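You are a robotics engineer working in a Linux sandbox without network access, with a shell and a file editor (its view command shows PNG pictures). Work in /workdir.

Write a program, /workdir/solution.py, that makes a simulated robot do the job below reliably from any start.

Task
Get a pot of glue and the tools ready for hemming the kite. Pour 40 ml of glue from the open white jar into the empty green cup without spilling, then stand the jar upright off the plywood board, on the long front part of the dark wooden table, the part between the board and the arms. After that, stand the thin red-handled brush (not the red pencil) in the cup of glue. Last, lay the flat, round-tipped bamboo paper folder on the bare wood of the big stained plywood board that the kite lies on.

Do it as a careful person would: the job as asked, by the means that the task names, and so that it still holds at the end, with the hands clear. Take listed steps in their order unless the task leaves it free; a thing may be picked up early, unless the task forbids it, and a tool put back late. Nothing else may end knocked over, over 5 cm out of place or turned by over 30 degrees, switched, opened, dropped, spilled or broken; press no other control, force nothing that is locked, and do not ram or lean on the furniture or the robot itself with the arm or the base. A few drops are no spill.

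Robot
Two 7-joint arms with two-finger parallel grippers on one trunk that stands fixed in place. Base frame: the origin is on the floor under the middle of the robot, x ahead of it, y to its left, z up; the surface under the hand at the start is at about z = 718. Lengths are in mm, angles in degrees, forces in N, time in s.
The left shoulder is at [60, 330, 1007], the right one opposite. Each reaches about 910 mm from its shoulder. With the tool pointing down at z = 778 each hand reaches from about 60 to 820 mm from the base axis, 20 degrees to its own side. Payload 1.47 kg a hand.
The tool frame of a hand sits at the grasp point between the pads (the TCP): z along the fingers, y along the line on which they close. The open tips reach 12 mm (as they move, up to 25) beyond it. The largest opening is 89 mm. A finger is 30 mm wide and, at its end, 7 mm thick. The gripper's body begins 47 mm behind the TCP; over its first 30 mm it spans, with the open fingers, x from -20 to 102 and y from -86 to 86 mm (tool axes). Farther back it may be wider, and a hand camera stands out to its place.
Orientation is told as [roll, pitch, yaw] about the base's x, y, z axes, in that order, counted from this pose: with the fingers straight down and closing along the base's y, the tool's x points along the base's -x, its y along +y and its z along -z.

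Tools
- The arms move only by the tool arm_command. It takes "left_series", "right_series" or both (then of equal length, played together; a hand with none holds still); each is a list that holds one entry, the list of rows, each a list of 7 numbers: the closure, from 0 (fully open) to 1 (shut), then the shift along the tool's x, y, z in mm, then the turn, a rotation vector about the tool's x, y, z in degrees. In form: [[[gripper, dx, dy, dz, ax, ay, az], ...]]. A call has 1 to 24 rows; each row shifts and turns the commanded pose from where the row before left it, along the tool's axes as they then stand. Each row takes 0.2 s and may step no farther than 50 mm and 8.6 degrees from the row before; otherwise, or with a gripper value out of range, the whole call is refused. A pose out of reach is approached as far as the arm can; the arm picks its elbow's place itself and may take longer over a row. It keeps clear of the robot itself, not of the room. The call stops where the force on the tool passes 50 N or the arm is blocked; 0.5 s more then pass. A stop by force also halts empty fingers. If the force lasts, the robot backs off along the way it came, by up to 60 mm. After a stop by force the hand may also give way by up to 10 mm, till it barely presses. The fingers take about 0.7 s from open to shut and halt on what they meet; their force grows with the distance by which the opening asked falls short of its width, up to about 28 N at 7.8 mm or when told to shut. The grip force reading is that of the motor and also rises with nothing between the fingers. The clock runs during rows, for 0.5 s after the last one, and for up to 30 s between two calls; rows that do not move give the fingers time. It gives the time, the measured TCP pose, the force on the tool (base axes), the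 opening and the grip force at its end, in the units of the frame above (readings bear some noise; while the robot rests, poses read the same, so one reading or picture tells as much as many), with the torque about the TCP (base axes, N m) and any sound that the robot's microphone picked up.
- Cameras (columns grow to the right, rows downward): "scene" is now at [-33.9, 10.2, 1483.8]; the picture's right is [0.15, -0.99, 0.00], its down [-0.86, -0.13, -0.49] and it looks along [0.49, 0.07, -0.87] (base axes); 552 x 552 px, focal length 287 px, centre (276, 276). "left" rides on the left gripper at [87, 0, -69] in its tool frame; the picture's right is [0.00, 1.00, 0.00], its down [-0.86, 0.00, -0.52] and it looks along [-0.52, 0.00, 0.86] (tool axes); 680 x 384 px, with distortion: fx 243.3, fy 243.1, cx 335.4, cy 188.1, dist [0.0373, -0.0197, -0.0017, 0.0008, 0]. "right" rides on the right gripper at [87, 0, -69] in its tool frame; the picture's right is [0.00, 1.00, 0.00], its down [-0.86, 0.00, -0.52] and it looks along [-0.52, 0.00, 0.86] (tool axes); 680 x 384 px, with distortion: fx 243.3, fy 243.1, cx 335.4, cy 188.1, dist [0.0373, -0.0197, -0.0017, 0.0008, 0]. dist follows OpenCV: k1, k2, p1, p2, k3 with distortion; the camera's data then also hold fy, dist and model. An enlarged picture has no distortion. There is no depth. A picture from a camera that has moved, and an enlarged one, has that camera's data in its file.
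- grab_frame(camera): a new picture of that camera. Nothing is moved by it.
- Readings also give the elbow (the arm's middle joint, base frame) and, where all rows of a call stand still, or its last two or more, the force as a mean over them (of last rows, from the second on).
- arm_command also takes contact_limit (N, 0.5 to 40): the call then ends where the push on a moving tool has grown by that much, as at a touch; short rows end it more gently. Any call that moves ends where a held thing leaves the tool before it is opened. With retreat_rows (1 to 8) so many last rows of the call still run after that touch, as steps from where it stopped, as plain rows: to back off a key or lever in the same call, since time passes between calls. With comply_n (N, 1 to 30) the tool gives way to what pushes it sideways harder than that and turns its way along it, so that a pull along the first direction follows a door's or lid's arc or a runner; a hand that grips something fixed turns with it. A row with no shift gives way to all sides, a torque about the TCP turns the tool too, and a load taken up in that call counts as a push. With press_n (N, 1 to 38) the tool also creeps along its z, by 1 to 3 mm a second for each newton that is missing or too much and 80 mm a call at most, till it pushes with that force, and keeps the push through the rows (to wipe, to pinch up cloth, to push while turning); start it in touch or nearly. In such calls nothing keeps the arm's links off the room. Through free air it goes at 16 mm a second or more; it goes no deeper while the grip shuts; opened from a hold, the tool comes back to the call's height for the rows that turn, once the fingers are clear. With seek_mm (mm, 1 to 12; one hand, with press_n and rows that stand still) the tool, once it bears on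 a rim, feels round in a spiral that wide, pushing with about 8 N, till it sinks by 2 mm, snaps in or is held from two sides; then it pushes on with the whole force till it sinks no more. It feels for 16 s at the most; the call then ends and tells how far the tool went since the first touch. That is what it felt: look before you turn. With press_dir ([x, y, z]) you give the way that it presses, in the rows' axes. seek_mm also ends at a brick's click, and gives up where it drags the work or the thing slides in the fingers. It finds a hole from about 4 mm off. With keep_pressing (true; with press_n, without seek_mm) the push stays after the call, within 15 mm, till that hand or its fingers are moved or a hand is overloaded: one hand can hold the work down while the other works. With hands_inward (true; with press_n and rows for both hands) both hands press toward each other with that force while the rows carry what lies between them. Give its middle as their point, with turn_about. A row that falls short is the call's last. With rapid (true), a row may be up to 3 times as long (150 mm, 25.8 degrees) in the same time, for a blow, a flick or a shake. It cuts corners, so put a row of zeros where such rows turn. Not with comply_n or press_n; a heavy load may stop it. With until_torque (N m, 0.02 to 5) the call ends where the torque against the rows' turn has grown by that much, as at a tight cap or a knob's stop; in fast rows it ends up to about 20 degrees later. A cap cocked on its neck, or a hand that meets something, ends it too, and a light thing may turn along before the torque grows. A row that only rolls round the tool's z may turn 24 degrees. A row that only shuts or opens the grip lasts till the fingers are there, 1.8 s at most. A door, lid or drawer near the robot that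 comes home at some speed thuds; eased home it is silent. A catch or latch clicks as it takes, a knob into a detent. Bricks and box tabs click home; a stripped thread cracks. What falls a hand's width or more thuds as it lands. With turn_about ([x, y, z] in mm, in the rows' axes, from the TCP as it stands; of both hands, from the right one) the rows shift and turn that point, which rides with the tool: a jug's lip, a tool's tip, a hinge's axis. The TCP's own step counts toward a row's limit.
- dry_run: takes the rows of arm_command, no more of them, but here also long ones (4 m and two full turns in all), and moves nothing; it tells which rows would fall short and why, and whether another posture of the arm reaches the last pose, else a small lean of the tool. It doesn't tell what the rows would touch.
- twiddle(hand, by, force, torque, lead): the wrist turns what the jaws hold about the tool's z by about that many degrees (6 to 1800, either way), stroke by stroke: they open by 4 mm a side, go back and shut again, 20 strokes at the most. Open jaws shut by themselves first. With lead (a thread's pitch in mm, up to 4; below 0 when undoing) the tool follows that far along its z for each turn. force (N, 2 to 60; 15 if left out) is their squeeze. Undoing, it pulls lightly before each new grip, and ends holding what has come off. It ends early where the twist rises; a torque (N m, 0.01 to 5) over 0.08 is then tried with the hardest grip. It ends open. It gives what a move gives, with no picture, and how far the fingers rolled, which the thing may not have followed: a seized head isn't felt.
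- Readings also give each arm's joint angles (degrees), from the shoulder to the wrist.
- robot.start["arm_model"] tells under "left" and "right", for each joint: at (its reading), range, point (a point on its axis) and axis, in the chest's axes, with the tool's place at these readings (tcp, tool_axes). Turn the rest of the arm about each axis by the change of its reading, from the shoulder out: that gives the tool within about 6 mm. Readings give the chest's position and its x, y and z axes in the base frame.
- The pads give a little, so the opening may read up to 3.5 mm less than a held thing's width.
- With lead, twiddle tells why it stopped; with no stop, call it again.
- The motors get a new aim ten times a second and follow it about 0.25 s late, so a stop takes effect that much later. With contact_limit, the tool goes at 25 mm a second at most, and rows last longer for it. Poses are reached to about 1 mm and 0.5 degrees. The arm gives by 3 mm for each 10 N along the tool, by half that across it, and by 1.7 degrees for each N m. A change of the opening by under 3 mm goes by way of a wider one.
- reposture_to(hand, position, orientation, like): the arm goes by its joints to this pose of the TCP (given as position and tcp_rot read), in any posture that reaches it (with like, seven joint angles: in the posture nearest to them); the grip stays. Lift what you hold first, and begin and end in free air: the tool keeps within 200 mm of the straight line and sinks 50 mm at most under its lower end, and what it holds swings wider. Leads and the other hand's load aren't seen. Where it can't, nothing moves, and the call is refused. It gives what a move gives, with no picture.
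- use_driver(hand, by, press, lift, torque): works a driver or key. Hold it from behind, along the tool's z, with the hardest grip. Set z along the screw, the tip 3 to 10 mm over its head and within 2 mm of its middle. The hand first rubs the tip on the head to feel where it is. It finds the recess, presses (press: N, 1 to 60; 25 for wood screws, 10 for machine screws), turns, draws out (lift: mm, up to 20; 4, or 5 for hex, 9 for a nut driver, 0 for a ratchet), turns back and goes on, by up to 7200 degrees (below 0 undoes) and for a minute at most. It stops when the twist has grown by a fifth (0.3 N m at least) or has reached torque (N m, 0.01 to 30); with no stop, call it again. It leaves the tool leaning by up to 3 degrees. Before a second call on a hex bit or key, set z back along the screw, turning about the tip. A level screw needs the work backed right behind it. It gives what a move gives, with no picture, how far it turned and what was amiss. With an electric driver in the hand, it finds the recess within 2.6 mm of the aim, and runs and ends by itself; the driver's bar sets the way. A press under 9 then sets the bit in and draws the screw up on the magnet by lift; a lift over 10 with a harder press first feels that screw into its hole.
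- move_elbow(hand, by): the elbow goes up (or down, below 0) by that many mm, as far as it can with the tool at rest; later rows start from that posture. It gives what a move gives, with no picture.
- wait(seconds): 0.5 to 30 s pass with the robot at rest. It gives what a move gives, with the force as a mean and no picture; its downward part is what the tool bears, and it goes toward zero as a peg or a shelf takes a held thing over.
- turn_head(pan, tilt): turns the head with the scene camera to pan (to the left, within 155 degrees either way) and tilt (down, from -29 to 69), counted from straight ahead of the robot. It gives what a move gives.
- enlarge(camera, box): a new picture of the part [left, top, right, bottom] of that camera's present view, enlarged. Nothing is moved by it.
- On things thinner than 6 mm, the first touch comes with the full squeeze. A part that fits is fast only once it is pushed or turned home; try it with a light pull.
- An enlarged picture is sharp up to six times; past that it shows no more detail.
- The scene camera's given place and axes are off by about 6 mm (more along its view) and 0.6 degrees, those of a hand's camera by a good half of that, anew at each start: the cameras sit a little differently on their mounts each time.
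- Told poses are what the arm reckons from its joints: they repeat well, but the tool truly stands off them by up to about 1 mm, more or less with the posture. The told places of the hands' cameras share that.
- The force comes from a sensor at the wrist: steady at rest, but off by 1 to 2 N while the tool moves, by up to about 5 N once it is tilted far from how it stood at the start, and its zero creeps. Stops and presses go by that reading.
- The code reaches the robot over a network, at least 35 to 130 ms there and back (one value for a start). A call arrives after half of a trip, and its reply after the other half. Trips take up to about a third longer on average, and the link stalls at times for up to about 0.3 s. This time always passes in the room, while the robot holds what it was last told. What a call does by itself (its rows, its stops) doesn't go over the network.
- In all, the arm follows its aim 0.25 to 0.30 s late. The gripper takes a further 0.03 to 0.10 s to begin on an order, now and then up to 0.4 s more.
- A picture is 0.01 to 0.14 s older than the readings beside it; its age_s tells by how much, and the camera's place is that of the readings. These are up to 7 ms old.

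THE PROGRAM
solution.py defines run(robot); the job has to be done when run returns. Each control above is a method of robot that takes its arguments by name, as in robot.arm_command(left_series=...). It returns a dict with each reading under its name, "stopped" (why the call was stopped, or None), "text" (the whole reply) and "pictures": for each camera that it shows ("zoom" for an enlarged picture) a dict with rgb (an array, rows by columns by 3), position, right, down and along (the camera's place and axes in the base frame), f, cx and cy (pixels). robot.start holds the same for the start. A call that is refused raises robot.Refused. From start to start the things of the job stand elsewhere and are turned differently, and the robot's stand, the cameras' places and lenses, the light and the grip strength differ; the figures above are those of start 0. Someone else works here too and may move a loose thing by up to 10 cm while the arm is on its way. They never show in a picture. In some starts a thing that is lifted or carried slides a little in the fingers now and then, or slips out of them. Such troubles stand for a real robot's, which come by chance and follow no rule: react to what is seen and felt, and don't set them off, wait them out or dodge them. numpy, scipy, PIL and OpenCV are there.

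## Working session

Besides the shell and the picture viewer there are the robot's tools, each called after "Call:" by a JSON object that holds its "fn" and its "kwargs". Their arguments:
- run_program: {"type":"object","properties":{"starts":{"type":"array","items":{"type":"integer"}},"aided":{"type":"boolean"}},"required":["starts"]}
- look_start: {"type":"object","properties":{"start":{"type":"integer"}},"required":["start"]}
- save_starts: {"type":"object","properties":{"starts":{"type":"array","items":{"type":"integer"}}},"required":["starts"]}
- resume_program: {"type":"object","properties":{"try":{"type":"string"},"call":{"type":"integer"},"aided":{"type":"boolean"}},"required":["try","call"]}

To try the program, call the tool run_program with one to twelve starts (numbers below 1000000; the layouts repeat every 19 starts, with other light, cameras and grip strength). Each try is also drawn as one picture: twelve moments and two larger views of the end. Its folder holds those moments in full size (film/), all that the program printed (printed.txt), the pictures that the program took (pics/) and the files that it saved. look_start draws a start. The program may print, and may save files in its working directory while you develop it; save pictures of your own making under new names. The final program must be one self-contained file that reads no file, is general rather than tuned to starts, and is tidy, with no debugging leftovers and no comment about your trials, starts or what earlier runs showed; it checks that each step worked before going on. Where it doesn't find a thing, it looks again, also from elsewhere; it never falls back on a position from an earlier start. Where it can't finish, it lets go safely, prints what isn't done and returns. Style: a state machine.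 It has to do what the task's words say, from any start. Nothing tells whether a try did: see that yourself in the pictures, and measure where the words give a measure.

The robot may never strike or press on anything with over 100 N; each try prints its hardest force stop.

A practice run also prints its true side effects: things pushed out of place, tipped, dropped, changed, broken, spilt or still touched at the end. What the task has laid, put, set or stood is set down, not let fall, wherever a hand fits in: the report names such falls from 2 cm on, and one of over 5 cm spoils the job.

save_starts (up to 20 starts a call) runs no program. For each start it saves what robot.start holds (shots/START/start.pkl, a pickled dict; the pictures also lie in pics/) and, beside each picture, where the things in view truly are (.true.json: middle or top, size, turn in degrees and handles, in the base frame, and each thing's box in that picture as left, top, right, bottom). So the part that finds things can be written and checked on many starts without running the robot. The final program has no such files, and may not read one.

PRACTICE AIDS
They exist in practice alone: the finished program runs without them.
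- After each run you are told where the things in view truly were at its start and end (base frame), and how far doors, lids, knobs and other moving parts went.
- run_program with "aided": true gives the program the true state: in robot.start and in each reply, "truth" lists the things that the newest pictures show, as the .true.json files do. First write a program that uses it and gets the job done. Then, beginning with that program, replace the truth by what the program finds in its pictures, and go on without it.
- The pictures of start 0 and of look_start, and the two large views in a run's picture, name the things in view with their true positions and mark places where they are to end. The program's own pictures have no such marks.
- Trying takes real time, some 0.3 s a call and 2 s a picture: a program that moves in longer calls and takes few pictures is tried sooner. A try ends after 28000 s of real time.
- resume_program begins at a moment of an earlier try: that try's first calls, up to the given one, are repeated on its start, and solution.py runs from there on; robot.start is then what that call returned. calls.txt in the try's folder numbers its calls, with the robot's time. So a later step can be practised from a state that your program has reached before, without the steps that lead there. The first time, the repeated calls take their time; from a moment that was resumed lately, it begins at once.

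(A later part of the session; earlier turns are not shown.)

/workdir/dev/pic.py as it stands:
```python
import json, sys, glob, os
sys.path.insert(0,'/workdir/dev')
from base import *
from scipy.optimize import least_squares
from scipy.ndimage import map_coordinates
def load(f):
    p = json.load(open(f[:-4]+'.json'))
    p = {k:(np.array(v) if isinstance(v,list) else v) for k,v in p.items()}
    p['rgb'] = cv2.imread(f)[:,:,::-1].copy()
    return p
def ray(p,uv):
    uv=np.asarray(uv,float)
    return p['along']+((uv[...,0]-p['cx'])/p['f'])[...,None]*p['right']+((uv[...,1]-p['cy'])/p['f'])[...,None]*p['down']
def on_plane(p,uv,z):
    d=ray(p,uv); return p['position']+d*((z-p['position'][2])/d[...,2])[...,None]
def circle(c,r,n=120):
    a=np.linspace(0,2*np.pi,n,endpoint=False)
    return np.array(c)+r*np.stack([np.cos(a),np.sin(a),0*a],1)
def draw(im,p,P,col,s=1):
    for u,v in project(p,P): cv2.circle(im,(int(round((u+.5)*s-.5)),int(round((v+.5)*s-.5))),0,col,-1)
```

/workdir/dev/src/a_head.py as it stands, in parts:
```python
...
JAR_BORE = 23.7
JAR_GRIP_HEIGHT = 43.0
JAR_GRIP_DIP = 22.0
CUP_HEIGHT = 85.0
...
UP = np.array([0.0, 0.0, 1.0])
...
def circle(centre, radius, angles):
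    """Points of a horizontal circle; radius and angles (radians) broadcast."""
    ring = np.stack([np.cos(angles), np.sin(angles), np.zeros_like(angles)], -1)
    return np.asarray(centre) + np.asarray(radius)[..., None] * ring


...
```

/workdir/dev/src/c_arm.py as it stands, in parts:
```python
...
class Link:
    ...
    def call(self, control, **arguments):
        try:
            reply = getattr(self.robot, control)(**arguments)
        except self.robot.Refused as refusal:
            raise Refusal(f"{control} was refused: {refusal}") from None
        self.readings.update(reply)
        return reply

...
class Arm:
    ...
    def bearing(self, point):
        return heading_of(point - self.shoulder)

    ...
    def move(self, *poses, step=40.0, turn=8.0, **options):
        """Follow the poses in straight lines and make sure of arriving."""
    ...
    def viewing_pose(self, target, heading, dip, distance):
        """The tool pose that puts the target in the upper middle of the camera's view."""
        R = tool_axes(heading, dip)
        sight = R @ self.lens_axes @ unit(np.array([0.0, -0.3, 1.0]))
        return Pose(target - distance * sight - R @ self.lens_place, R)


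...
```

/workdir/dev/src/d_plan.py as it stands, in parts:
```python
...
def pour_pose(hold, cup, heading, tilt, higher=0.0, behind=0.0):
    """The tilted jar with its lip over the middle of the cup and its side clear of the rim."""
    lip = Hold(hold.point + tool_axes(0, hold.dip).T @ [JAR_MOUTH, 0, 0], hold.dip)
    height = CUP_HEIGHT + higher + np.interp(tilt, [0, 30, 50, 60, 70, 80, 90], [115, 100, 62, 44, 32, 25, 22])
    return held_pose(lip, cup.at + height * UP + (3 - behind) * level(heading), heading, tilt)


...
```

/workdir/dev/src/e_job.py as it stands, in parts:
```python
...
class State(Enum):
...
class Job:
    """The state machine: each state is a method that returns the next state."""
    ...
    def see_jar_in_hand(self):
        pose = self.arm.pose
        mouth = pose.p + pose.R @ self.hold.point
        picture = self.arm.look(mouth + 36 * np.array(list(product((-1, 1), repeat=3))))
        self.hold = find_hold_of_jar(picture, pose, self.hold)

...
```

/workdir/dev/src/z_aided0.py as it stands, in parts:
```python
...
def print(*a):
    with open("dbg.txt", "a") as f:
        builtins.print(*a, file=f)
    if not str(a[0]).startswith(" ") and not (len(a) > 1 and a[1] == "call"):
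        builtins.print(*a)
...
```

View /workdir/pics/m.png

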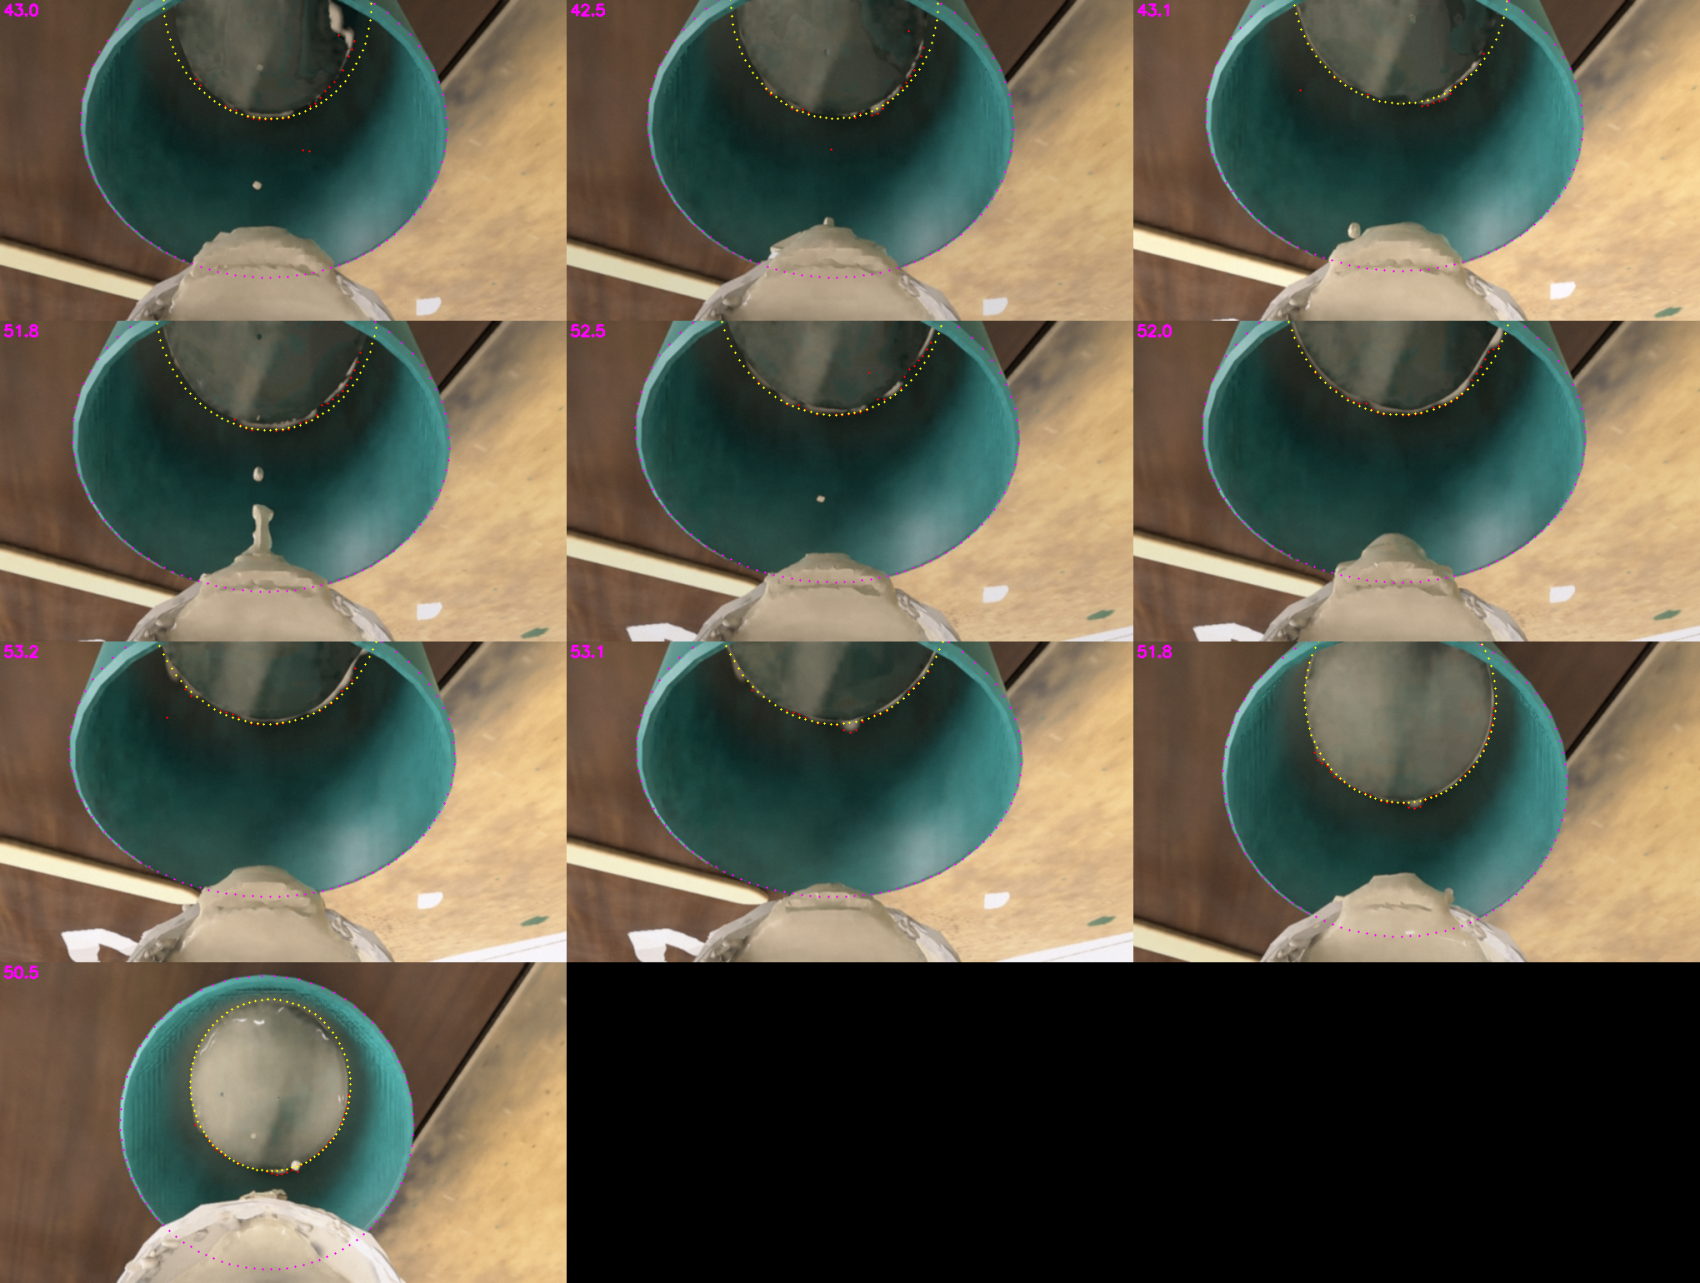

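View /workdir/pics/m2.png

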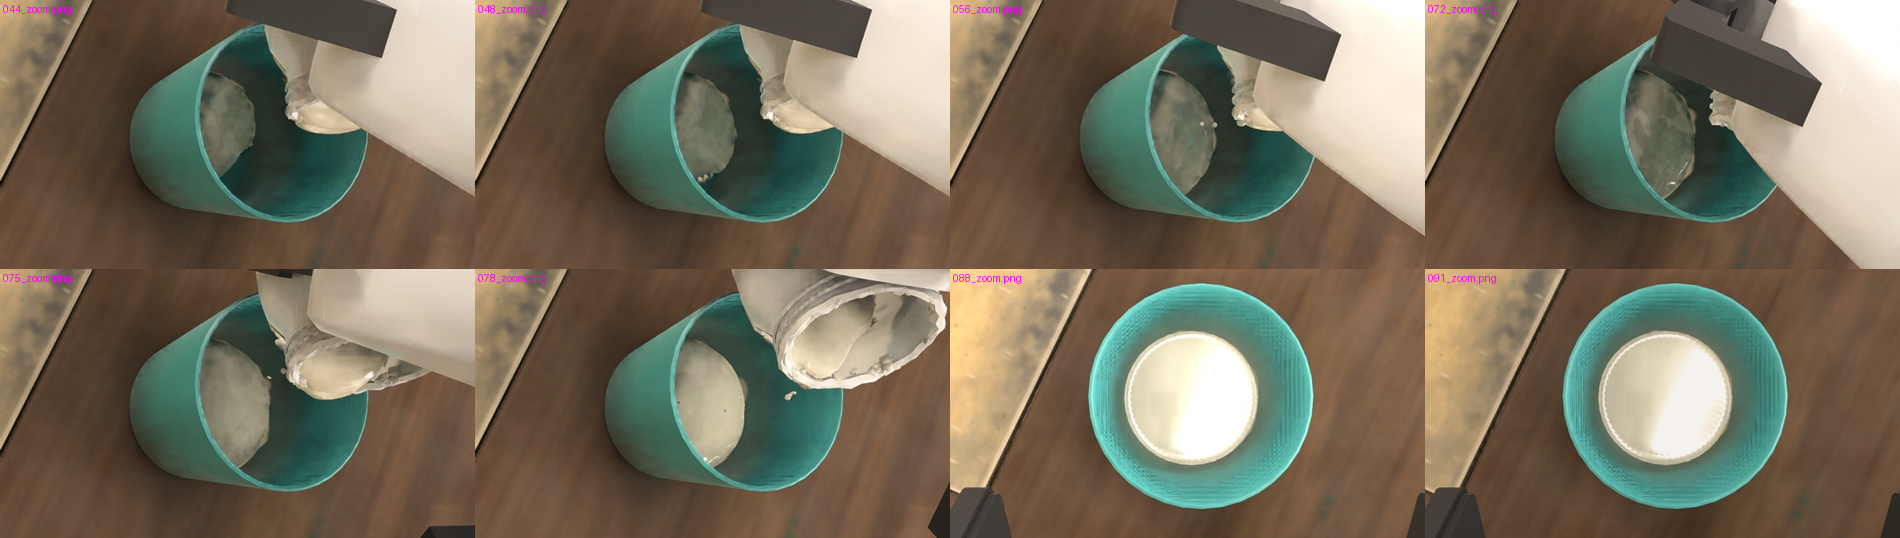

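```bash
cd /workdir; for r in 005 006; do echo == $r; cut -c1-200 runs/${r}_start0/printed.txt | tail -42; done; ls runs/006_start0/pics runs/005_start0/pics | grep png | tr '\n' ' '; cat dev/cupfit.py | head -40; cat dev/meas.py | head -40
```

```text
== 005
   t 36.9
76 [0.0, 0.06, -1.7] [-0.03, 0.03, 0.01]
   t 40.0
right move [481.2  51.7 849.6] err [-12.6  -3.9   8.5] 16.0 [31.3, 75.3, 62.6, 28.1, 125.0, -92.4, -134.5] F [0.1, 0.1, -1.8] t 43.2
   t 43.2
80 [0.1, 0.08, -1.61] [-0.01, 0.04, 0.01]
   t 46.3
80 [0.18, 0.09, -1.72] [-0.03, 0.03, 0.01]
   t 49.5
right move [482.4  52.  851.3] err [-17.   -6.7   7.5] 17.54 [30.8, 75.9, 64.5, 27.7, 124.5, -93.5, -134.8] F [0.2, 0.3, -1.8] t 52.8
   t 52.8
83 [0.09, 0.08, -1.73] [0.01, 0.03, 0.0]
   t 56.0
83 [0.05, 0.01, -1.77] [0.01, 0.03, 0.0]
   t 59.1
right move [483.7  52.2 852.9] err [-21.2  -8.8  10.5] 19.27 [30.8, 76.4, 66.6, 26.1, 124.1, -95.1, -135.7] F [0.0, 0.0, -1.8] t 62.7
   t 62.7
86 [0.09, 0.05, -1.78] [-0.01, 0.05, 0.01]
   t 65.8
86 [0.15, 0.0, -1.77] [0.02, 0.01, 0.01]
   t 69.0
right move [485.1  52.4 854.5] err [-24.5 -10.8  12.4] 21.33 [30.3, 76.1, 66.0, 26.2, 125.9, -95.4, -136.3] F [-0.1, 0.2, -1.5] t 72.7
   t 72.7
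89 [0.25, -0.02, -1.77] [0.0, 0.03, 0.01]
   t 75.8
89 [0.25, 0.0, -1.78] [-0.01, 0.05, 0.01]
   t 79.0
right move [481.2  51.7 849.6] err [-21.1 -10.3  17. ] 12.52 [30.1, 75.9, 65.8, 26.7, 126.2, -95.3, -136.1] F [0.3, -0.4, -1.7] t 79.9
   t 79.9
right move [478.3  51.2 847.5] err [-17.9 -10.6  18.9] 4.43 [29.5, 75.6, 65.5, 27.9, 126.7, -94.9, -135.8] F [0.0, 0.0, -1.7] t 80.8
   t 80.8
right move [477.  51. 850.] err [-0.2  0.3  0.5] 0.32 [31.6, 70.0, 47.4, 35.8, 135.9, -84.5, -132.5] F [0.2, -0.1, -1.5] t 82.0
   t 82.0
right move [478.   51.2 859.7] err [ 0.4 -1.  -1.7] 0.51 [25.0, 50.4, 42.7, 72.6, 132.2, -62.6, -115.7] F [0.2, 0.6, -2.1] t 83.3
   t 83.3
right move [482.7  52.  870.2] err [-0.2  0.7  1.1] 0.42 [31.3, 37.2, 33.9, 93.1, 119.5, -48.6, -94.5] F [-0.1, 0.1, -2.0] t 84.8
   t 84.8
right move [501.4  55.3 862. ] err [-0.7  0.6 -0.3] 0.38 [49.4, 37.8, 15.2, 119.9, 65.3, -55.6, -28.7] F [0.1, 0.4, -1.8] t 86.6
   t 86.6
[-0.09, 0.17, -1.7] [0.04, -0.08, -0.06]
   t 86.6
[{'name': 'glue jar', 'centre': [504.0, 57.0, 863.0], 'size': [68.0, 67.0, 92.0], 'yaw': 90.0, 'tilt': 0, 'foot_top_z': [816.0, 909.0]}, {'name': 'rinse cup', 'centre': [528.0, 60.0, 761.0], 'size': [
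== 006
right_elbow: [237.0, -276.0, 1240.0]
chest position: [0.0, -0.0, 1007.0]
chest axes: [[1.0, 0.0, 0.0], [0.0, 1.0, 0.0], [0.0, 0.0, 1.0]]
head pan, tilt: [8.5, 60.6]
right move [690.1 -36.7 800. ] err [-0.   0.3  0.7] 0.22 [18.6, 43.6, -2.2, 96.7, 103.6, 41.1, -133.6] F [0.0, -0.1, 0.3] t 7.3
right move [717.6  17.3 765. ] err [-0.4 -0.3  0.2] 0.2 [22.3, 55.0, -1.1, 82.5, 104.1, 36.6, -130.3] F [0.2, -0.1, 0.1] t 10.8
right grip 1.0 65.5 27.9
right move [717.6  17.3 875. ] err [-0.   0.5 -0.2] 0.3 [23.7, 42.1, -2.5, 87.8, 94.1, 35.7, -117.2] F [0.2, 0.2, -2.1] t 14.2
right move [539.4  35.5 862. ] err [1.  0.5 0.7] 0.23 [19.9, 39.8, -1.9, 92.0, 64.1, 75.7, -130.4] F [0.7, 0.0, -1.2] t 16.2
every row is in reach
left move [607.9 171.3 985.9] err [0.4 0.3 0.7] 0.09 [29.8, 25.6, -38.1, 93.5, 59.4, 86.2, -78.2] F [0.5, 0.1, 0.8] t 18.9
   t 18.9
right move [547.4  18.3 870.2] err [0.3 0.5 0.3] 0.14 [34.1, 30.9, -10.2, 94.8, 40.9, 61.5, -111.8] F [0.2, 0.1, -1.7] t 21.1
right move [549.8  13.3 856.4] err [-0.2 -0.2 -0. ] 0.39 [47.1, 31.2, -18.6, 95.1, 23.9, 55.9, -97.3] F [0.1, -0.2, -1.5] t 22.6
right move [549.3  14.2 847.5] err [ 0.1 -0.3 -0.4] 0.52 [58.3, 36.1, -25.3, 90.6, 5.8, 58.6, -81.4] F [0.2, -0.3, -1.8] t 24.3
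right move [548.4  16.3 849.2] err [ 0.4  0.2 -0.4] 0.36 [62.9, 38.7, -28.2, 88.0, -0.6, 61.3, -74.9] F [-0.2, -0.1, -1.5] t 26.1
   t 26.1
78 [-0.04, 0.07, -1.66] [0.03, -0.02, -0.01]
   t 28.7
78 [-0.03, 0.11, -1.65] [0.04, -0.01, -0.01]
right move [547.7  17.7 850.7] err [-0.4 -0.3  0.2] 0.14 [64.6, 40.2, -29.2, 86.2, -3.3, 63.7, -72.8] F [0.1, -0.4, -1.1] t 32.6
   t 32.6
82 [-0.01, 0.11, -1.56] [0.02, -0.03, -0.02]
   t 35.3
82 [-0.03, 0.11, -1.55] [0.04, -0.03, -0.01]
right move [547.   19.2 852.9] err [0.5 0.6 0.1] 0.14 [66.2, 41.9, -30.1, 84.1, -5.7, 65.9, -70.9] F [-0.1, 0.4, -1.4] t 39.2
   t 39.2
86 [-0.05, 0.1, -1.6] [0.0, -0.07, -0.01]
   t 41.8
86 [-0.04, 0.15, -1.64] [0.03, -0.02, -0.03]
   t 44.5
right move [548.8  15.4 848.6] err [-0.6  0.2  0.7] 0.28 [62.0, 37.6, -28.1, 89.3, 2.7, 60.1, -78.1] F [0.0, 0.4, -1.5] t 45.9
   t 45.9
right move [549.7  13.4 848.7] err [-0.1  0.2 -0.6] 0.25 [56.2, 34.7, -24.2, 92.2, 10.0, 57.1, -84.7] F [0.2, 0.3, -1.6] t 47.0
   t 47.0
right move [549.8  13.3 856.4] err [ 0.2 -1.1 -0.2] 0.32 [46.1, 31.3, -17.6, 94.8, 23.4, 56.2, -97.2] F [0.1, 0.2, -1.6] t 48.5
   t 48.5
right move [546.4  20.5 868.2] err [-0.   0.3  0.1] 0.32 [31.3, 31.7, -8.4, 94.7, 45.0, 63.1, -115.3] F [0.2, -0.2, -1.5] t 50.6
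   t 50.6
right move [539.4  35.5 862. ] err [-0.2  0.9  0.4] 0.26 [20.1, 39.9, -2.1, 91.9, 64.1, 75.9, -130.2] F [0.4, -0.3, -1.2] t 52.5
   t 52.5
[{'name': 'glue jar', 'centre': [537.0, 41.0, 859.0], 'size': [68.0, 67.0, 92.0], 'yaw': 167.0, 'tilt': 6, 'foot_top_z': [808.0, 910.0]}, {'name': 'rinse cup', 'centre': [528.0, 60.0, 761.0], 'size': 
000_left.png 000_right.png 000_scene.png 009_right.png 014_zoom.png 021_zoom.png 024_zoom.png 027_zoom.png 029_zoom.png 030_right.png 033_zoom.png 035_zoom.png 038_zoom.png 039_right.png 041_zoom.png 044_zoom.png 046_zoom.png 047_right.png 050_zoom.png 052_zoom.png 055_zoom.png 056_right.png 058_zoom.png 061_zoom.png 063_zoom.png 064_right.png 066_zoom.png 068_zoom.png 071_zoom.png 073_zoom.png 075_zoom.png 078_zoom.png 081_zoom.png 082_right.png 000_left.png 000_right.png 000_scene.png 004_right.png 009_zoom.png 015_zoom.png 021_zoom.png 023_zoom.png 026_zoom.png 028_zoom.png 030_zoom.png 033_zoom.png 035_zoom.png 037_zoom.png 040_zoom.png 041_zoom.png 043_zoom.png 045_zoom.png 047_zoom.png 050_zoom.png 052_zoom.png 053_zoom.png from pic import *
# fit the silhouette of a frustum, then the inner rim and floor edges
def green(p):
    a=p['rgb'].astype(float); return (a[...,1]+0.5*a[...,2]-1.5*a[...,0])/(a.sum(2)+20)
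F=['/workdir/runs/003_start0/pics/%s_zoom.png'%n for n in ('021','025','028')]+['/workdir/runs/006_start0/pics/016_zoom.png'][:0]+['/workdir/runs/007_start0/pics/088_zoom.png']
ps=[load(f) for f in F]
cs=[]
for p in ps:
    g=cv2.GaussianBlur(green(p),(0,0),0.7); m=(g>0.03).astype(np.uint8)
    if p is ps[0]: m[:,:232]=0; m[:30]=0
    m=cv2.morphologyEx(m,cv2.MORPH_OPEN,np.ones((5,5)))
    c=max(cv2.findContours(m,cv2.RETR_EXTERNAL,cv2.CHAIN_APPROX_NONE)[0],key=cv2.contourArea)[:,0].astype(float)
    cs.append(c)
ang=np.linspace(0,2*np.pi,72,endpoint=False); D=np.stack([np.cos(ang),np.sin(ang)],1)
def res(x):
    out=[]
    for i,(p,c) in enumerate(zip(ps,cs)):
        o=x[2+3*i:5+3*i]+[528,60,718]
        P=np.vstack([circle(o+[0,0,85],x[0]),circle(o,x[1])])
        out.append((project(p,P)@D.T).max(0)-(c@D.T).max(0)-0.5)
        out.append(1.5*x[2+3*i:5+3*i])
    return np.concatenate(out)
r=least_squares(res,[38,29]+[0]*3*len(ps),loss='soft_l1'); x=r.x
print(x.round(2),np.std(r.fun))

# floor edge by brightest radial gradient, for candidate (z, r)
def edge_score(p,o,z,r,vis):
    g=cv2.GaussianBlur(p['rgb'][...,0].astype(np.float32),(0,0),0.8)
    a=project(p,circle(o+[0,0,z],r-0.35))[vis]; b=project(p,circle(o+[0,0,z],r+0.35))[vis]
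    return np.mean(map_coordinates(g,a[:,::-1].T,order=1)-map_coordinates(g,b[:,::-1].T,order=1))
for i in (1,2):
    p=ps[i]; o=x[2+3*i:5+3*i]+[528,60,718]
    P=circle(o+[0,0,3],28); d=P-p['position']; Q=p['position']+d*((o[2]+85-p['position'][2])/d[:,2])[:,None]
    vis=np.linalg.norm(Q[:,:2]-o[:2],axis=1)<34
    sc=[(edge_score(p,o,z,r,vis),z,r) for z in np.arange(-2,10,.25) for r in np.arange(24,32,.1)]
    print(i,[np.round(t,2).tolist() for t in sorted(sc)[::-1][:3]])
    for z in (1,2,3,4,5): print('   z',z,np.round(max(t for t in sc if abs(t[1]-z)<.01),2))
p=ps[3]; o=x[11:14]+[528,60,718]
for z in (12,14,16,18,20,22): print('glue z',z,np.round(max((edge_score(p,o,z,r,slice(None)),r) for r in np.arange(26,36,.05)),2))
g=p['rgb'][...,1].astype(np.float32)
from pic import *
D='/workdir/runs/003_start0/pics/'
def on_y(p,uv,y):
    d=ray(p,uv); return p['position']+d*((y-p['position'][1])/d[1])
def show(n,pts,y=-100):
    p=load(D+n+'_zoom.png')
    for name,uv,dy in pts:
        P=on_y(p,uv,y+dy); print(n,name,'lat %.1f'%(P[0]-450),'behind %.1f'%(P[2]-1000))
show('011',[('tip',(294,333),15),('tipR',(396,333),15),('knuckle',(245,240),8),('knuckleR',(445,234),8),('palm',(290,264),24),('bodytop',(295,143),35)])
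show('013',[('tip',(270,297),15),('padtop',(270,207),15),('fingerback',(251,274),9),('fingerbackR',(447,274),9),('knuckle',(181,131),8),('knuckleR',(515,131),8),('palm',(260,156),24),('hinge',(244,198),15),('hingeR',(455,198),15)])
show('015',[('tip',(345,306),15),('knuckle',(240,176),8),('knuckleR',(457,176),8),('palm',(345,156),24)])
show('018',[('tip',(316,302),7),('tipR',(382,302),7),('palmL',(286,157),50),('palmR',(393,157),50),('box',(467,78),15),('boxtop',(467,2),15),('cam',(142,114),12),('camfar',(116,72),12)])
# jar profile overlay
prof=[(0,30),(3,33),(62,33.3),(70,32),(76,28.5),(80,27.3),(92,27.5)]
out=[]
for n in ('022','026'):
    p=load(D+n+'_zoom.png'); im=cv2.resize(p['rgb'],None,fx=2,fy=2,interpolation=cv2.INTER_CUBIC)
    o=np.array([719,20,720.])+({'022':[0.5,-3,0.5],'026':[0.5,-3,0]}[n])
    for z,r in prof: draw(im,p,circle(o+[0,0,z],r,90),(255,0,0),2)
    out.append(im[:,350:1010])
p=load('/workdir/runs/002_start0/pics/028_right.png')
from numpy import array
p=load('/workdir/runs/002_start0/pics/029_zoom.png')
u,v=np.meshgrid(np.arange(1320),np.arange(200)); a=math.radians(-84); d=np.array([math.cos(a),math.sin(a),0]); n=np.cross(d,UP)
P=np.array([677,-249,724.])+((u-660)/6)[...,None]*d+((v-100)/6)[...,None]*n
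uv=project(p,P).astype(np.float32); br=cv2.remap(p['rgb'],uv[...,0],uv[...,1],cv2.INTER_CUBIC)
for k in range(-110,111,10): cv2.line(br,(660+6*k,0),(660+6*k,25 if k%50==0 else 10),(0,0,255),1)
cv2.imwrite('/workdir/pics/a.png',np.vstack([np.hstack(out),br])[:,:,::-1])
```

```bash
cd /workdir; sed -i 's/^JAR_GRIP_HEIGHT = 43.0/JAR_GRIP_HEIGHT = 37.0/' dev/src/a_head.py
cat > dev/src/z_exp1.py <<'EOF'

def dose(self, cup, heading):
    arm = self.arm
    def pose(t): return pour_pose(self.hold, cup, heading, t)
    def look(tag):
        arm.look(circle(cup.at + CUP_HEIGHT * UP, 48, np.arange(8) * math.pi / 4))
        LOG[-1]["tag"] = tag
    def wait(s):
        r = self.link.call("wait", seconds=s)
        return r[arm.name + "_mean force"]
    print("  W0", wait(4), wait(4))
    look("empty")
    for tilt in (85, 90, 93):
        arm.move(pose(70), pose(78), step=20, turn=4)
        arm.move(pose(tilt), step=20, turn=1.5)
        wait(3)
        look(f"at {tilt}")
        self.see_jar_in_hand()
        arm.move(pose(80), pose(70), pose(62), step=20, turn=4)
        F = []
        for k in range(5):
            look(f"after {tilt} {k}")
            F.append(wait(1.7))
        look(f"after {tilt} 5")
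        print("  W", tilt, F, wait(4), "t", self.link.readings["time"])
    self.see_jar_in_hand()
Job.dose = dose
def set_jar_down(self, f=Job.set_jar_down):
    f(self)
    arm = self.arm
    cup = self.things["cup"]
    h = arm.bearing(cup.at)
    for dip, dist in ((70, 260), (62, 190), (45, 190)):
        arm.move(arm.viewing_pose(cup.at + 20 * UP, h, dip, dist + 60))
        arm.look(circle(cup.at + CUP_HEIGHT * UP, 48, np.arange(8) * math.pi / 4))
        LOG[-1]["tag"] = f"view {dip}"
    json.dump(LOG, open("log.json", "w"))
    return State.DONE
Job.set_jar_down = set_jar_down
Job.TRIES = 2
EOF
cat > dev/mk.sh <<'EOF'
#!/bin/bash
cd /workdir/dev/src; F="a_head.py b_see.py c_arm.py d_plan.py e_job.py"; for x in "$@"; do F="$F $x.py"; done
python3 - $F <<'PY'
import sys
parts=[open(f).read().strip('\n') for f in sys.argv[1:]]
open('/workdir/solution.py','w').write('\n\n\n'.join(parts)+'\n')
PY
python3 -m py_compile /workdir/solution.py && wc -l /workdir/solution.py; rm -rf /workdir/__pycache__
EOF
chmod +x dev/mk.sh; dev/mk.sh z_aided0 z_exp1
```

```text
1135 /workdir/solution.py
```

Call:
{"fn": "run_program", "kwargs": {"starts": [0,3,10,21], "aided": true}}

```text
start 0: the program ran to its end; ended at 138 s after 99 calls; force stops 0; side effects: none; picture: runs/012_start0/film.png
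truly, at the start (base frame, mm): glue jar middle [719.0, 20.0, 766.0], turned 116.0 degrees; rinse cup middle [528.0, 60.0, 761.0], turned 35.0 degrees; bench front leaf top [375.0, 98.0, 718.0], turned -90.0 degrees; glue brush middle [677.0, -249.0, 723.0], turned -84.0 degrees; bamboo paper folder middle [488.0, -126.0, 721.0], turned -5.0 degrees; plywood work board top [910.0, -180.0, 720.0], turned -90.0 degrees; paper offcut middle [490.0, -287.0, 720.0], its own corners [[468.0, -248.0, 718.0], [478.0, -300.0, 722.0], [507.0, -330.0, 718.0], [499.0, -226.0, 718.0]], 100% lying open; paper offcut middle [522.0, -253.0, 719.0], its own corners [[500.0, -223.0, 718.0], [469.0, -245.0, 718.0], [558.0, -286.0, 718.0], [555.0, -253.0, 718.0]], 100% lying open; paper offcut middle [552.0, -220.0, 719.0], its own corners [[532.0, -207.0, 723.0], [535.0, -244.0, 719.0], [567.0, -255.0, 718.0], [568.0, -195.0, 718.0]], 100% lying open; paper offcut middle [485.0, -358.0, 720.0], its own corners [[449.0, -344.0, 718.0], [460.0, -370.0, 718.0], [494.0, -373.0, 721.0], [518.0, -345.0, 718.0]], 100% lying open
truly, at the end (base frame, mm): glue jar middle [360.0, 241.0, 764.0], turned 147.0 degrees; rinse cup middle [528.0, 60.0, 761.0], turned 35.0 degrees; bench front leaf top [375.0, 98.0, 718.0], turned -90.0 degrees; glue brush middle [677.0, -249.0, 723.0], turned -84.0 degrees; bamboo paper folder middle [488.0, -126.0, 721.0], turned -5.0 degrees; plywood work board top [910.0, -180.0, 720.0], turned -90.0 degrees; paper offcut middle [552.0, -220.0, 719.0], its own corners [[532.0, -207.0, 723.0], [535.0, -244.0, 719.0], [567.0, -255.0, 718.0], [568.0, -195.0, 718.0]], 100% lying open; paper offcut middle [522.0, -253.0, 719.0], its own corners [[500.0, -223.0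, 718.0], [469.0, -245.0, 718.0], [558.0, -286.0, 718.0], [555.0, -253.0, 718.0]], 100% lying open; paper offcut middle [490.0, -287.0, 720.0], its own corners [[468.0, -248.0, 718.0], [478.0, -300.0, 722.0], [507.0, -330.0, 718.0], [499.0, -226.0, 718.0]], 100% lying open; paper scrap middle [713.0, -67.0, 721.0], its own corners [[700.0, -62.0, 720.0], [715.0, -80.0, 720.0], [724.0, -74.0, 720.0], [712.0, -53.0, 720.0]], 100% lying open; paper offcut middle [547.0, -314.0, 720.0], its own corners [[542.0, -289.0, 718.0], [533.0, -330.0, 718.0], [558.0, -323.0, 720.0], [559.0, -303.0, 718.0]], 100% lying open; paper offcut middle [523.0, -335.0, 720.0], its own corners [[502.0, -327.0, 719.0], [507.0, -337.0, 719.0], [545.0, -349.0, 718.0], [531.0, -328.0, 718.0]], 100% lying open; paper offcut middle [485.0, -358.0, 720.0], its own corners [[449.0, -344.0, 718.0], [460.0, -370.0, 718.0], [494.0, -373.0, 721.0], [518.0, -345.0, 718.0]], 100% lying open; thread spool middle [485.0, 570.0, 739.0], turned -90.0 degrees; clothes peg middle [495.0, 640.0, 723.0], turned -70.0 degrees; line spool middle [505.0, -428.0, 738.0], turned -70.0 degrees
END t 137.6 {'jar': ([360.0, 241.0, 764.0], 0), 'cup': ([528.0, 60.0, 761.0], 0), 'brush': ([677.0, -249.0, 723.0], 0), 'folder': ([488.0, -126.0, 721.0], 0)}

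start 3: the program ran to its end; ended at 140 s after 99 calls; force stops 0; side effects: none; picture: runs/012_start3/film.png
truly, at the start (base frame, mm): glue jar middle [808.0, 20.0, 766.0], turned 102.0 degrees; rinse cup middle [417.0, 80.0, 761.0], turned 58.0 degrees; bench front leaf top [375.0, 97.0, 718.0], turned -90.0 degrees; glue brush middle [661.0, -213.0, 723.0], turned 78.0 degrees; bamboo paper folder middle [511.0, 93.0, 721.0], turned -101.0 degrees; plywood work board top [910.0, -180.0, 720.0], turned -90.0 degrees; paper offcut middle [522.0, -253.0, 719.0], its own corners [[500.0, -223.0, 718.0], [469.0, -246.0, 718.0], [558.0, -286.0, 718.0], [555.0, -253.0, 718.0]], 100% lying open; paper offcut middle [490.0, -287.0, 720.0], its own corners [[468.0, -248.0, 718.0], [478.0, -300.0, 722.0], [507.0, -330.0, 718.0], [499.0, -226.0, 718.0]], 100% lying open; paper offcut middle [552.0, -220.0, 719.0], its own corners [[532.0, -207.0, 723.0], [535.0, -244.0, 719.0], [567.0, -255.0, 718.0], [568.0, -196.0, 718.0]], 100% lying open; paper offcut middle [547.0, -314.0, 720.0], its own corners [[542.0, -289.0, 718.0], [533.0, -330.0, 718.0], [558.0, -323.0, 720.0], [559.0, -303.0, 718.0]], 100% lying open; paper offcut middle [523.0, -335.0, 720.0], its own corners [[502.0, -327.0, 719.0], [507.0, -337.0, 719.0], [545.0, -350.0, 718.0], [531.0, -328.0, 718.0]], 100% lying open; paper offcut middle [485.0, -358.0, 720.0], its own corners [[449.0, -344.0, 718.0], [460.0, -370.0, 718.0], [494.0, -373.0, 721.0], [518.0, -345.0, 718.0]], 100% lying open; line spool middle [505.0, -428.0, 738.0], turned -70.0 degrees; small open bag middle [505.0, -428.0, 734.0]; paper scrap middle [713.0, -67.0, 721.0], its own corners [[700.0, -63.0, 720.0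], [715.0, -80.0, 720.0], [724.0, -74.0, 720.0], [712.0, -53.0, 720.0]], 100% lying open
truly, at the end (base frame, mm): glue jar middle [299.0, 321.0, 764.0], turned -172.0 degrees; rinse cup middle [417.0, 80.0, 761.0], turned 58.0 degrees; bench front leaf top [375.0, 97.0, 718.0], turned -90.0 degrees; glue brush middle [661.0, -213.0, 723.0], turned 78.0 degrees; bamboo paper folder middle [511.0, 93.0, 721.0], turned -101.0 degrees; plywood work board top [910.0, -180.0, 720.0], turned -90.0 degrees; paper offcut middle [552.0, -220.0, 719.0], its own corners [[532.0, -207.0, 723.0], [535.0, -244.0, 719.0], [567.0, -255.0, 718.0], [568.0, -196.0, 718.0]], 100% lying open; paper offcut middle [522.0, -253.0, 719.0], its own corners [[500.0, -223.0, 718.0], [469.0, -246.0, 718.0], [558.0, -286.0, 718.0], [555.0, -253.0, 718.0]], 100% lying open; paper offcut middle [490.0, -287.0, 720.0], its own corners [[468.0, -248.0, 718.0], [478.0, -300.0, 722.0], [507.0, -330.0, 718.0], [499.0, -226.0, 718.0]], 100% lying open; paper offcut middle [547.0, -314.0, 720.0], its own corners [[542.0, -289.0, 718.0], [533.0, -330.0, 718.0], [558.0, -323.0, 720.0], [559.0, -303.0, 718.0]], 100% lying open; paper offcut middle [523.0, -335.0, 720.0], its own corners [[502.0, -327.0, 719.0], [507.0, -337.0, 719.0], [545.0, -350.0, 718.0], [531.0, -328.0, 718.0]], 100% lying open; paper offcut middle [485.0, -358.0, 720.0], its own corners [[449.0, -344.0, 718.0], [460.0, -370.0, 718.0], [494.0, -373.0, 721.0], [518.0, -345.0, 718.0]], 100% lying open; thread spool middle [485.0, 570.0, 739.0], turned -90.0 degrees; paper scrap middle [713.0, -67.0, 721.0], its own corners [[700.0, -63.0, 720.0], [715.0, -80.0, 720.0], [724.0, -74.0, 720.0], [712.0, -53.0, 720.0]], 100% lying open; clothes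 peg middle [495.0, 640.0, 723.0], turned -70.0 degrees
END t 140.2 {'jar': ([299.0, 321.0, 764.0], 0), 'cup': ([417.0, 80.0, 761.0], 0), 'brush': ([661.0, -213.0, 723.0], 0), 'folder': ([511.0, 93.0, 721.0], 0)}

start 10: the program ran to its end; ended at 143 s after 99 calls; force stops 0; side effects: none; picture: runs/012_start10/film.png
truly, at the start (base frame, mm): glue jar middle [614.0, 0.0, 766.0], turned -36.0 degrees; rinse cup middle [495.0, 20.0, 761.0], turned 168.0 degrees; bench front leaf top [375.0, 97.0, 718.0], turned -90.0 degrees; glue brush middle [668.0, -268.0, 723.0], turned -108.0 degrees; bamboo paper folder middle [347.0, -256.0, 721.0], turned -157.0 degrees; plywood work board top [910.0, -180.0, 720.0], turned -90.0 degrees; paper offcut middle [490.0, -287.0, 720.0], its own corners [[468.0, -248.0, 718.0], [478.0, -300.0, 722.0], [507.0, -330.0, 718.0], [499.0, -226.0, 718.0]], 100% lying open; paper offcut middle [485.0, -358.0, 720.0], its own corners [[449.0, -344.0, 718.0], [460.0, -370.0, 718.0], [494.0, -373.0, 721.0], [518.0, -345.0, 718.0]], 100% lying open; paper offcut middle [522.0, -253.0, 719.0], its own corners [[500.0, -223.0, 718.0], [469.0, -246.0, 718.0], [558.0, -286.0, 718.0], [555.0, -253.0, 718.0]], 100% lying open; paper offcut middle [523.0, -335.0, 720.0], its own corners [[502.0, -327.0, 719.0], [507.0, -337.0, 719.0], [545.0, -350.0, 718.0], [531.0, -328.0, 718.0]], 100% lying open; line spool middle [505.0, -428.0, 738.0], turned -70.0 degrees; small open bag middle [505.0, -428.0, 734.0]; paper offcut middle [547.0, -314.0, 720.0], its own corners [[542.0, -289.0, 718.0], [533.0, -330.0, 718.0], [558.0, -323.0, 720.0], [559.0, -303.0, 718.0]], 100% lying open; paper offcut middle [552.0, -220.0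, 719.0], its own corners [[532.0, -207.0, 723.0], [535.0, -244.0, 719.0], [567.0, -255.0, 718.0], [568.0, -196.0, 718.0]], 100% lying open
truly, at the end (base frame, mm): glue jar middle [419.0, 281.0, 764.0], turned 2.0 degrees; rinse cup middle [495.0, 20.0, 761.0], turned 168.0 degrees; bench front leaf top [375.0, 97.0, 718.0], turned -90.0 degrees; glue brush middle [668.0, -268.0, 723.0], turned -108.0 degrees; bamboo paper folder middle [347.0, -256.0, 721.0], turned -157.0 degrees; plywood work board top [910.0, -180.0, 720.0], turned -90.0 degrees; paper offcut middle [552.0, -220.0, 719.0], its own corners [[532.0, -207.0, 723.0], [535.0, -244.0, 719.0], [567.0, -255.0, 718.0], [568.0, -196.0, 718.0]], 100% lying open; paper offcut middle [522.0, -253.0, 719.0], its own corners [[500.0, -223.0, 718.0], [469.0, -246.0, 718.0], [558.0, -286.0, 718.0], [555.0, -253.0, 718.0]], 100% lying open; paper offcut middle [490.0, -287.0, 720.0], its own corners [[468.0, -248.0, 718.0], [478.0, -300.0, 722.0], [507.0, -330.0, 718.0], [499.0, -226.0, 718.0]], 100% lying open; paper offcut middle [547.0, -314.0, 720.0], its own corners [[542.0, -289.0, 718.0], [533.0, -330.0, 718.0], [558.0, -323.0, 720.0], [559.0, -303.0, 718.0]], 100% lying open; paper offcut middle [523.0, -335.0, 720.0], its own corners [[502.0, -327.0, 719.0], [507.0, -337.0, 719.0], [545.0, -350.0, 718.0], [531.0, -328.0, 718.0]], 100% lying open; paper offcut middle [485.0, -358.0, 720.0], its own corners [[449.0, -344.0, 718.0], [460.0, -370.0, 718.0], [494.0, -373.0, 721.0], [518.0, -345.0, 718.0]], 100% lying open; paper scrap middle [713.0, -67.0, 721.0], its own corners [[700.0, -63.0, 720.0], [715.0, -80.0, 720.0], [724.0, -74.0, 720.0], [712.0, -53.0, 720.0]], 100% lying open; thread spool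 middle [485.0, 570.0, 739.0], turned -90.0 degrees; line spool middle [505.0, -428.0, 738.0], turned -70.0 degrees; small open bag middle [505.0, -428.0, 734.0]
END t 142.7 {'jar': ([419.0, 281.0, 764.0], 0), 'cup': ([495.0, 20.0, 761.0], 0), 'brush': ([668.0, -268.0, 723.0], 0), 'folder': ([347.0, -256.0, 721.0], 0)}

start 21: the program ran to its end; ended at 144 s after 99 calls; force stops 0; side effects: none; picture: runs/012_start21/film.png
truly, at the start (base frame, mm): glue jar middle [728.0, -95.0, 766.0], turned 167.0 degrees; rinse cup middle [564.0, -68.0, 761.0], turned -145.0 degrees; bench front leaf top [375.0, -3.0, 718.0], turned -90.0 degrees; glue brush middle [694.0, -446.0, 723.0], turned 90.0 degrees; bamboo paper folder middle [465.0, -119.0, 721.0], turned -82.0 degrees; plywood work board top [910.0, -280.0, 720.0], turned -90.0 degrees; paper offcut middle [490.0, -387.0, 720.0], its own corners [[468.0, -348.0, 718.0], [478.0, -400.0, 722.0], [507.0, -430.0, 718.0], [499.0, -326.0, 718.0]], 100% lying open; paper offcut middle [522.0, -353.0, 719.0], its own corners [[500.0, -323.0, 718.0], [469.0, -346.0, 718.0], [558.0, -386.0, 718.0], [555.0, -353.0, 718.0]], 100% lying open; paper offcut middle [552.0, -320.0, 719.0], its own corners [[532.0, -307.0, 723.0], [535.0, -344.0, 719.0], [567.0, -355.0, 718.0], [568.0, -296.0, 718.0]], 100% lying open
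truly, at the end (base frame, mm): glue jar middle [480.0, 200.0, 764.0], turned -165.0 degrees; rinse cup middle [564.0, -68.0, 761.0], turned -145.0 degrees; bench front leaf top [375.0, -3.0, 718.0], turned -90.0 degrees; glue brush middle [694.0, -446.0, 723.0], turned 90.0 degrees; bamboo paper folder middle [465.0, -119.0, 721.0], turned -82.0 degrees; plywood work board top [910.0, -280.0, 720.0], turned -90.0 degrees; paper offcut middle [552.0, -320.0, 719.0], its own corners [[532.0, -307.0, 723.0], [535.0, -344.0, 719.0], [567.0, -355.0, 718.0], [568.0, -296.0, 718.0]], 100% lying open; paper offcut middle [522.0, -353.0, 719.0], its own corners [[500.0, -323.0, 718.0], [469.0, -346.0, 718.0], [558.0, -386.0, 718.0], [555.0, -353.0, 718.0]], 100% lying open; paper offcut middle [490.0, -387.0, 720.0], its own corners [[468.0, -348.0, 718.0], [478.0, -400.0, 722.0], [507.0, -430.0, 718.0], [499.0, -326.0, 718.0]], 100% lying open; paper scrap middle [713.0, -167.0, 721.0], its own corners [[700.0, -163.0, 720.0], [715.0, -180.0, 720.0], [724.0, -174.0, 720.0], [712.0, -153.0, 720.0]], 100% lying open; paper offcut middle [547.0, -414.0, 720.0], its own corners [[542.0, -389.0, 718.0], [533.0, -430.0, 718.0], [558.0, -423.0, 720.0], [559.0, -403.0, 718.0]], 100% lying open; paper offcut middle [523.0, -435.0, 720.0], its own corners [[502.0, -427.0, 719.0], [507.0, -437.0, 719.0], [545.0, -450.0, 718.0], [531.0, -428.0, 718.0]], 100% lying open; paper offcut middle [485.0, -458.0, 720.0], its own corners [[449.0, -444.0, 718.0], [460.0, -470.0, 718.0], [494.0, -473.0, 721.0], [518.0, -445.0, 718.0]], 100% lying open; thread spool middle [485.0, 470.0, 739.0], turned -90.0 degrees; clothes peg middle [495.0, 540.0, 723.0], turned -70.0 degrees; line spool middle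 [505.0, -528.0, 738.0], turned -70.0 degrees
END t 143.6 {'jar': ([480.0, 200.0, 764.0], 0), 'cup': ([564.0, -68.0, 761.0], 0), 'brush': ([694.0, -446.0, 723.0], 0), 'folder': ([465.0, -119.0, 721.0], 0)}
```

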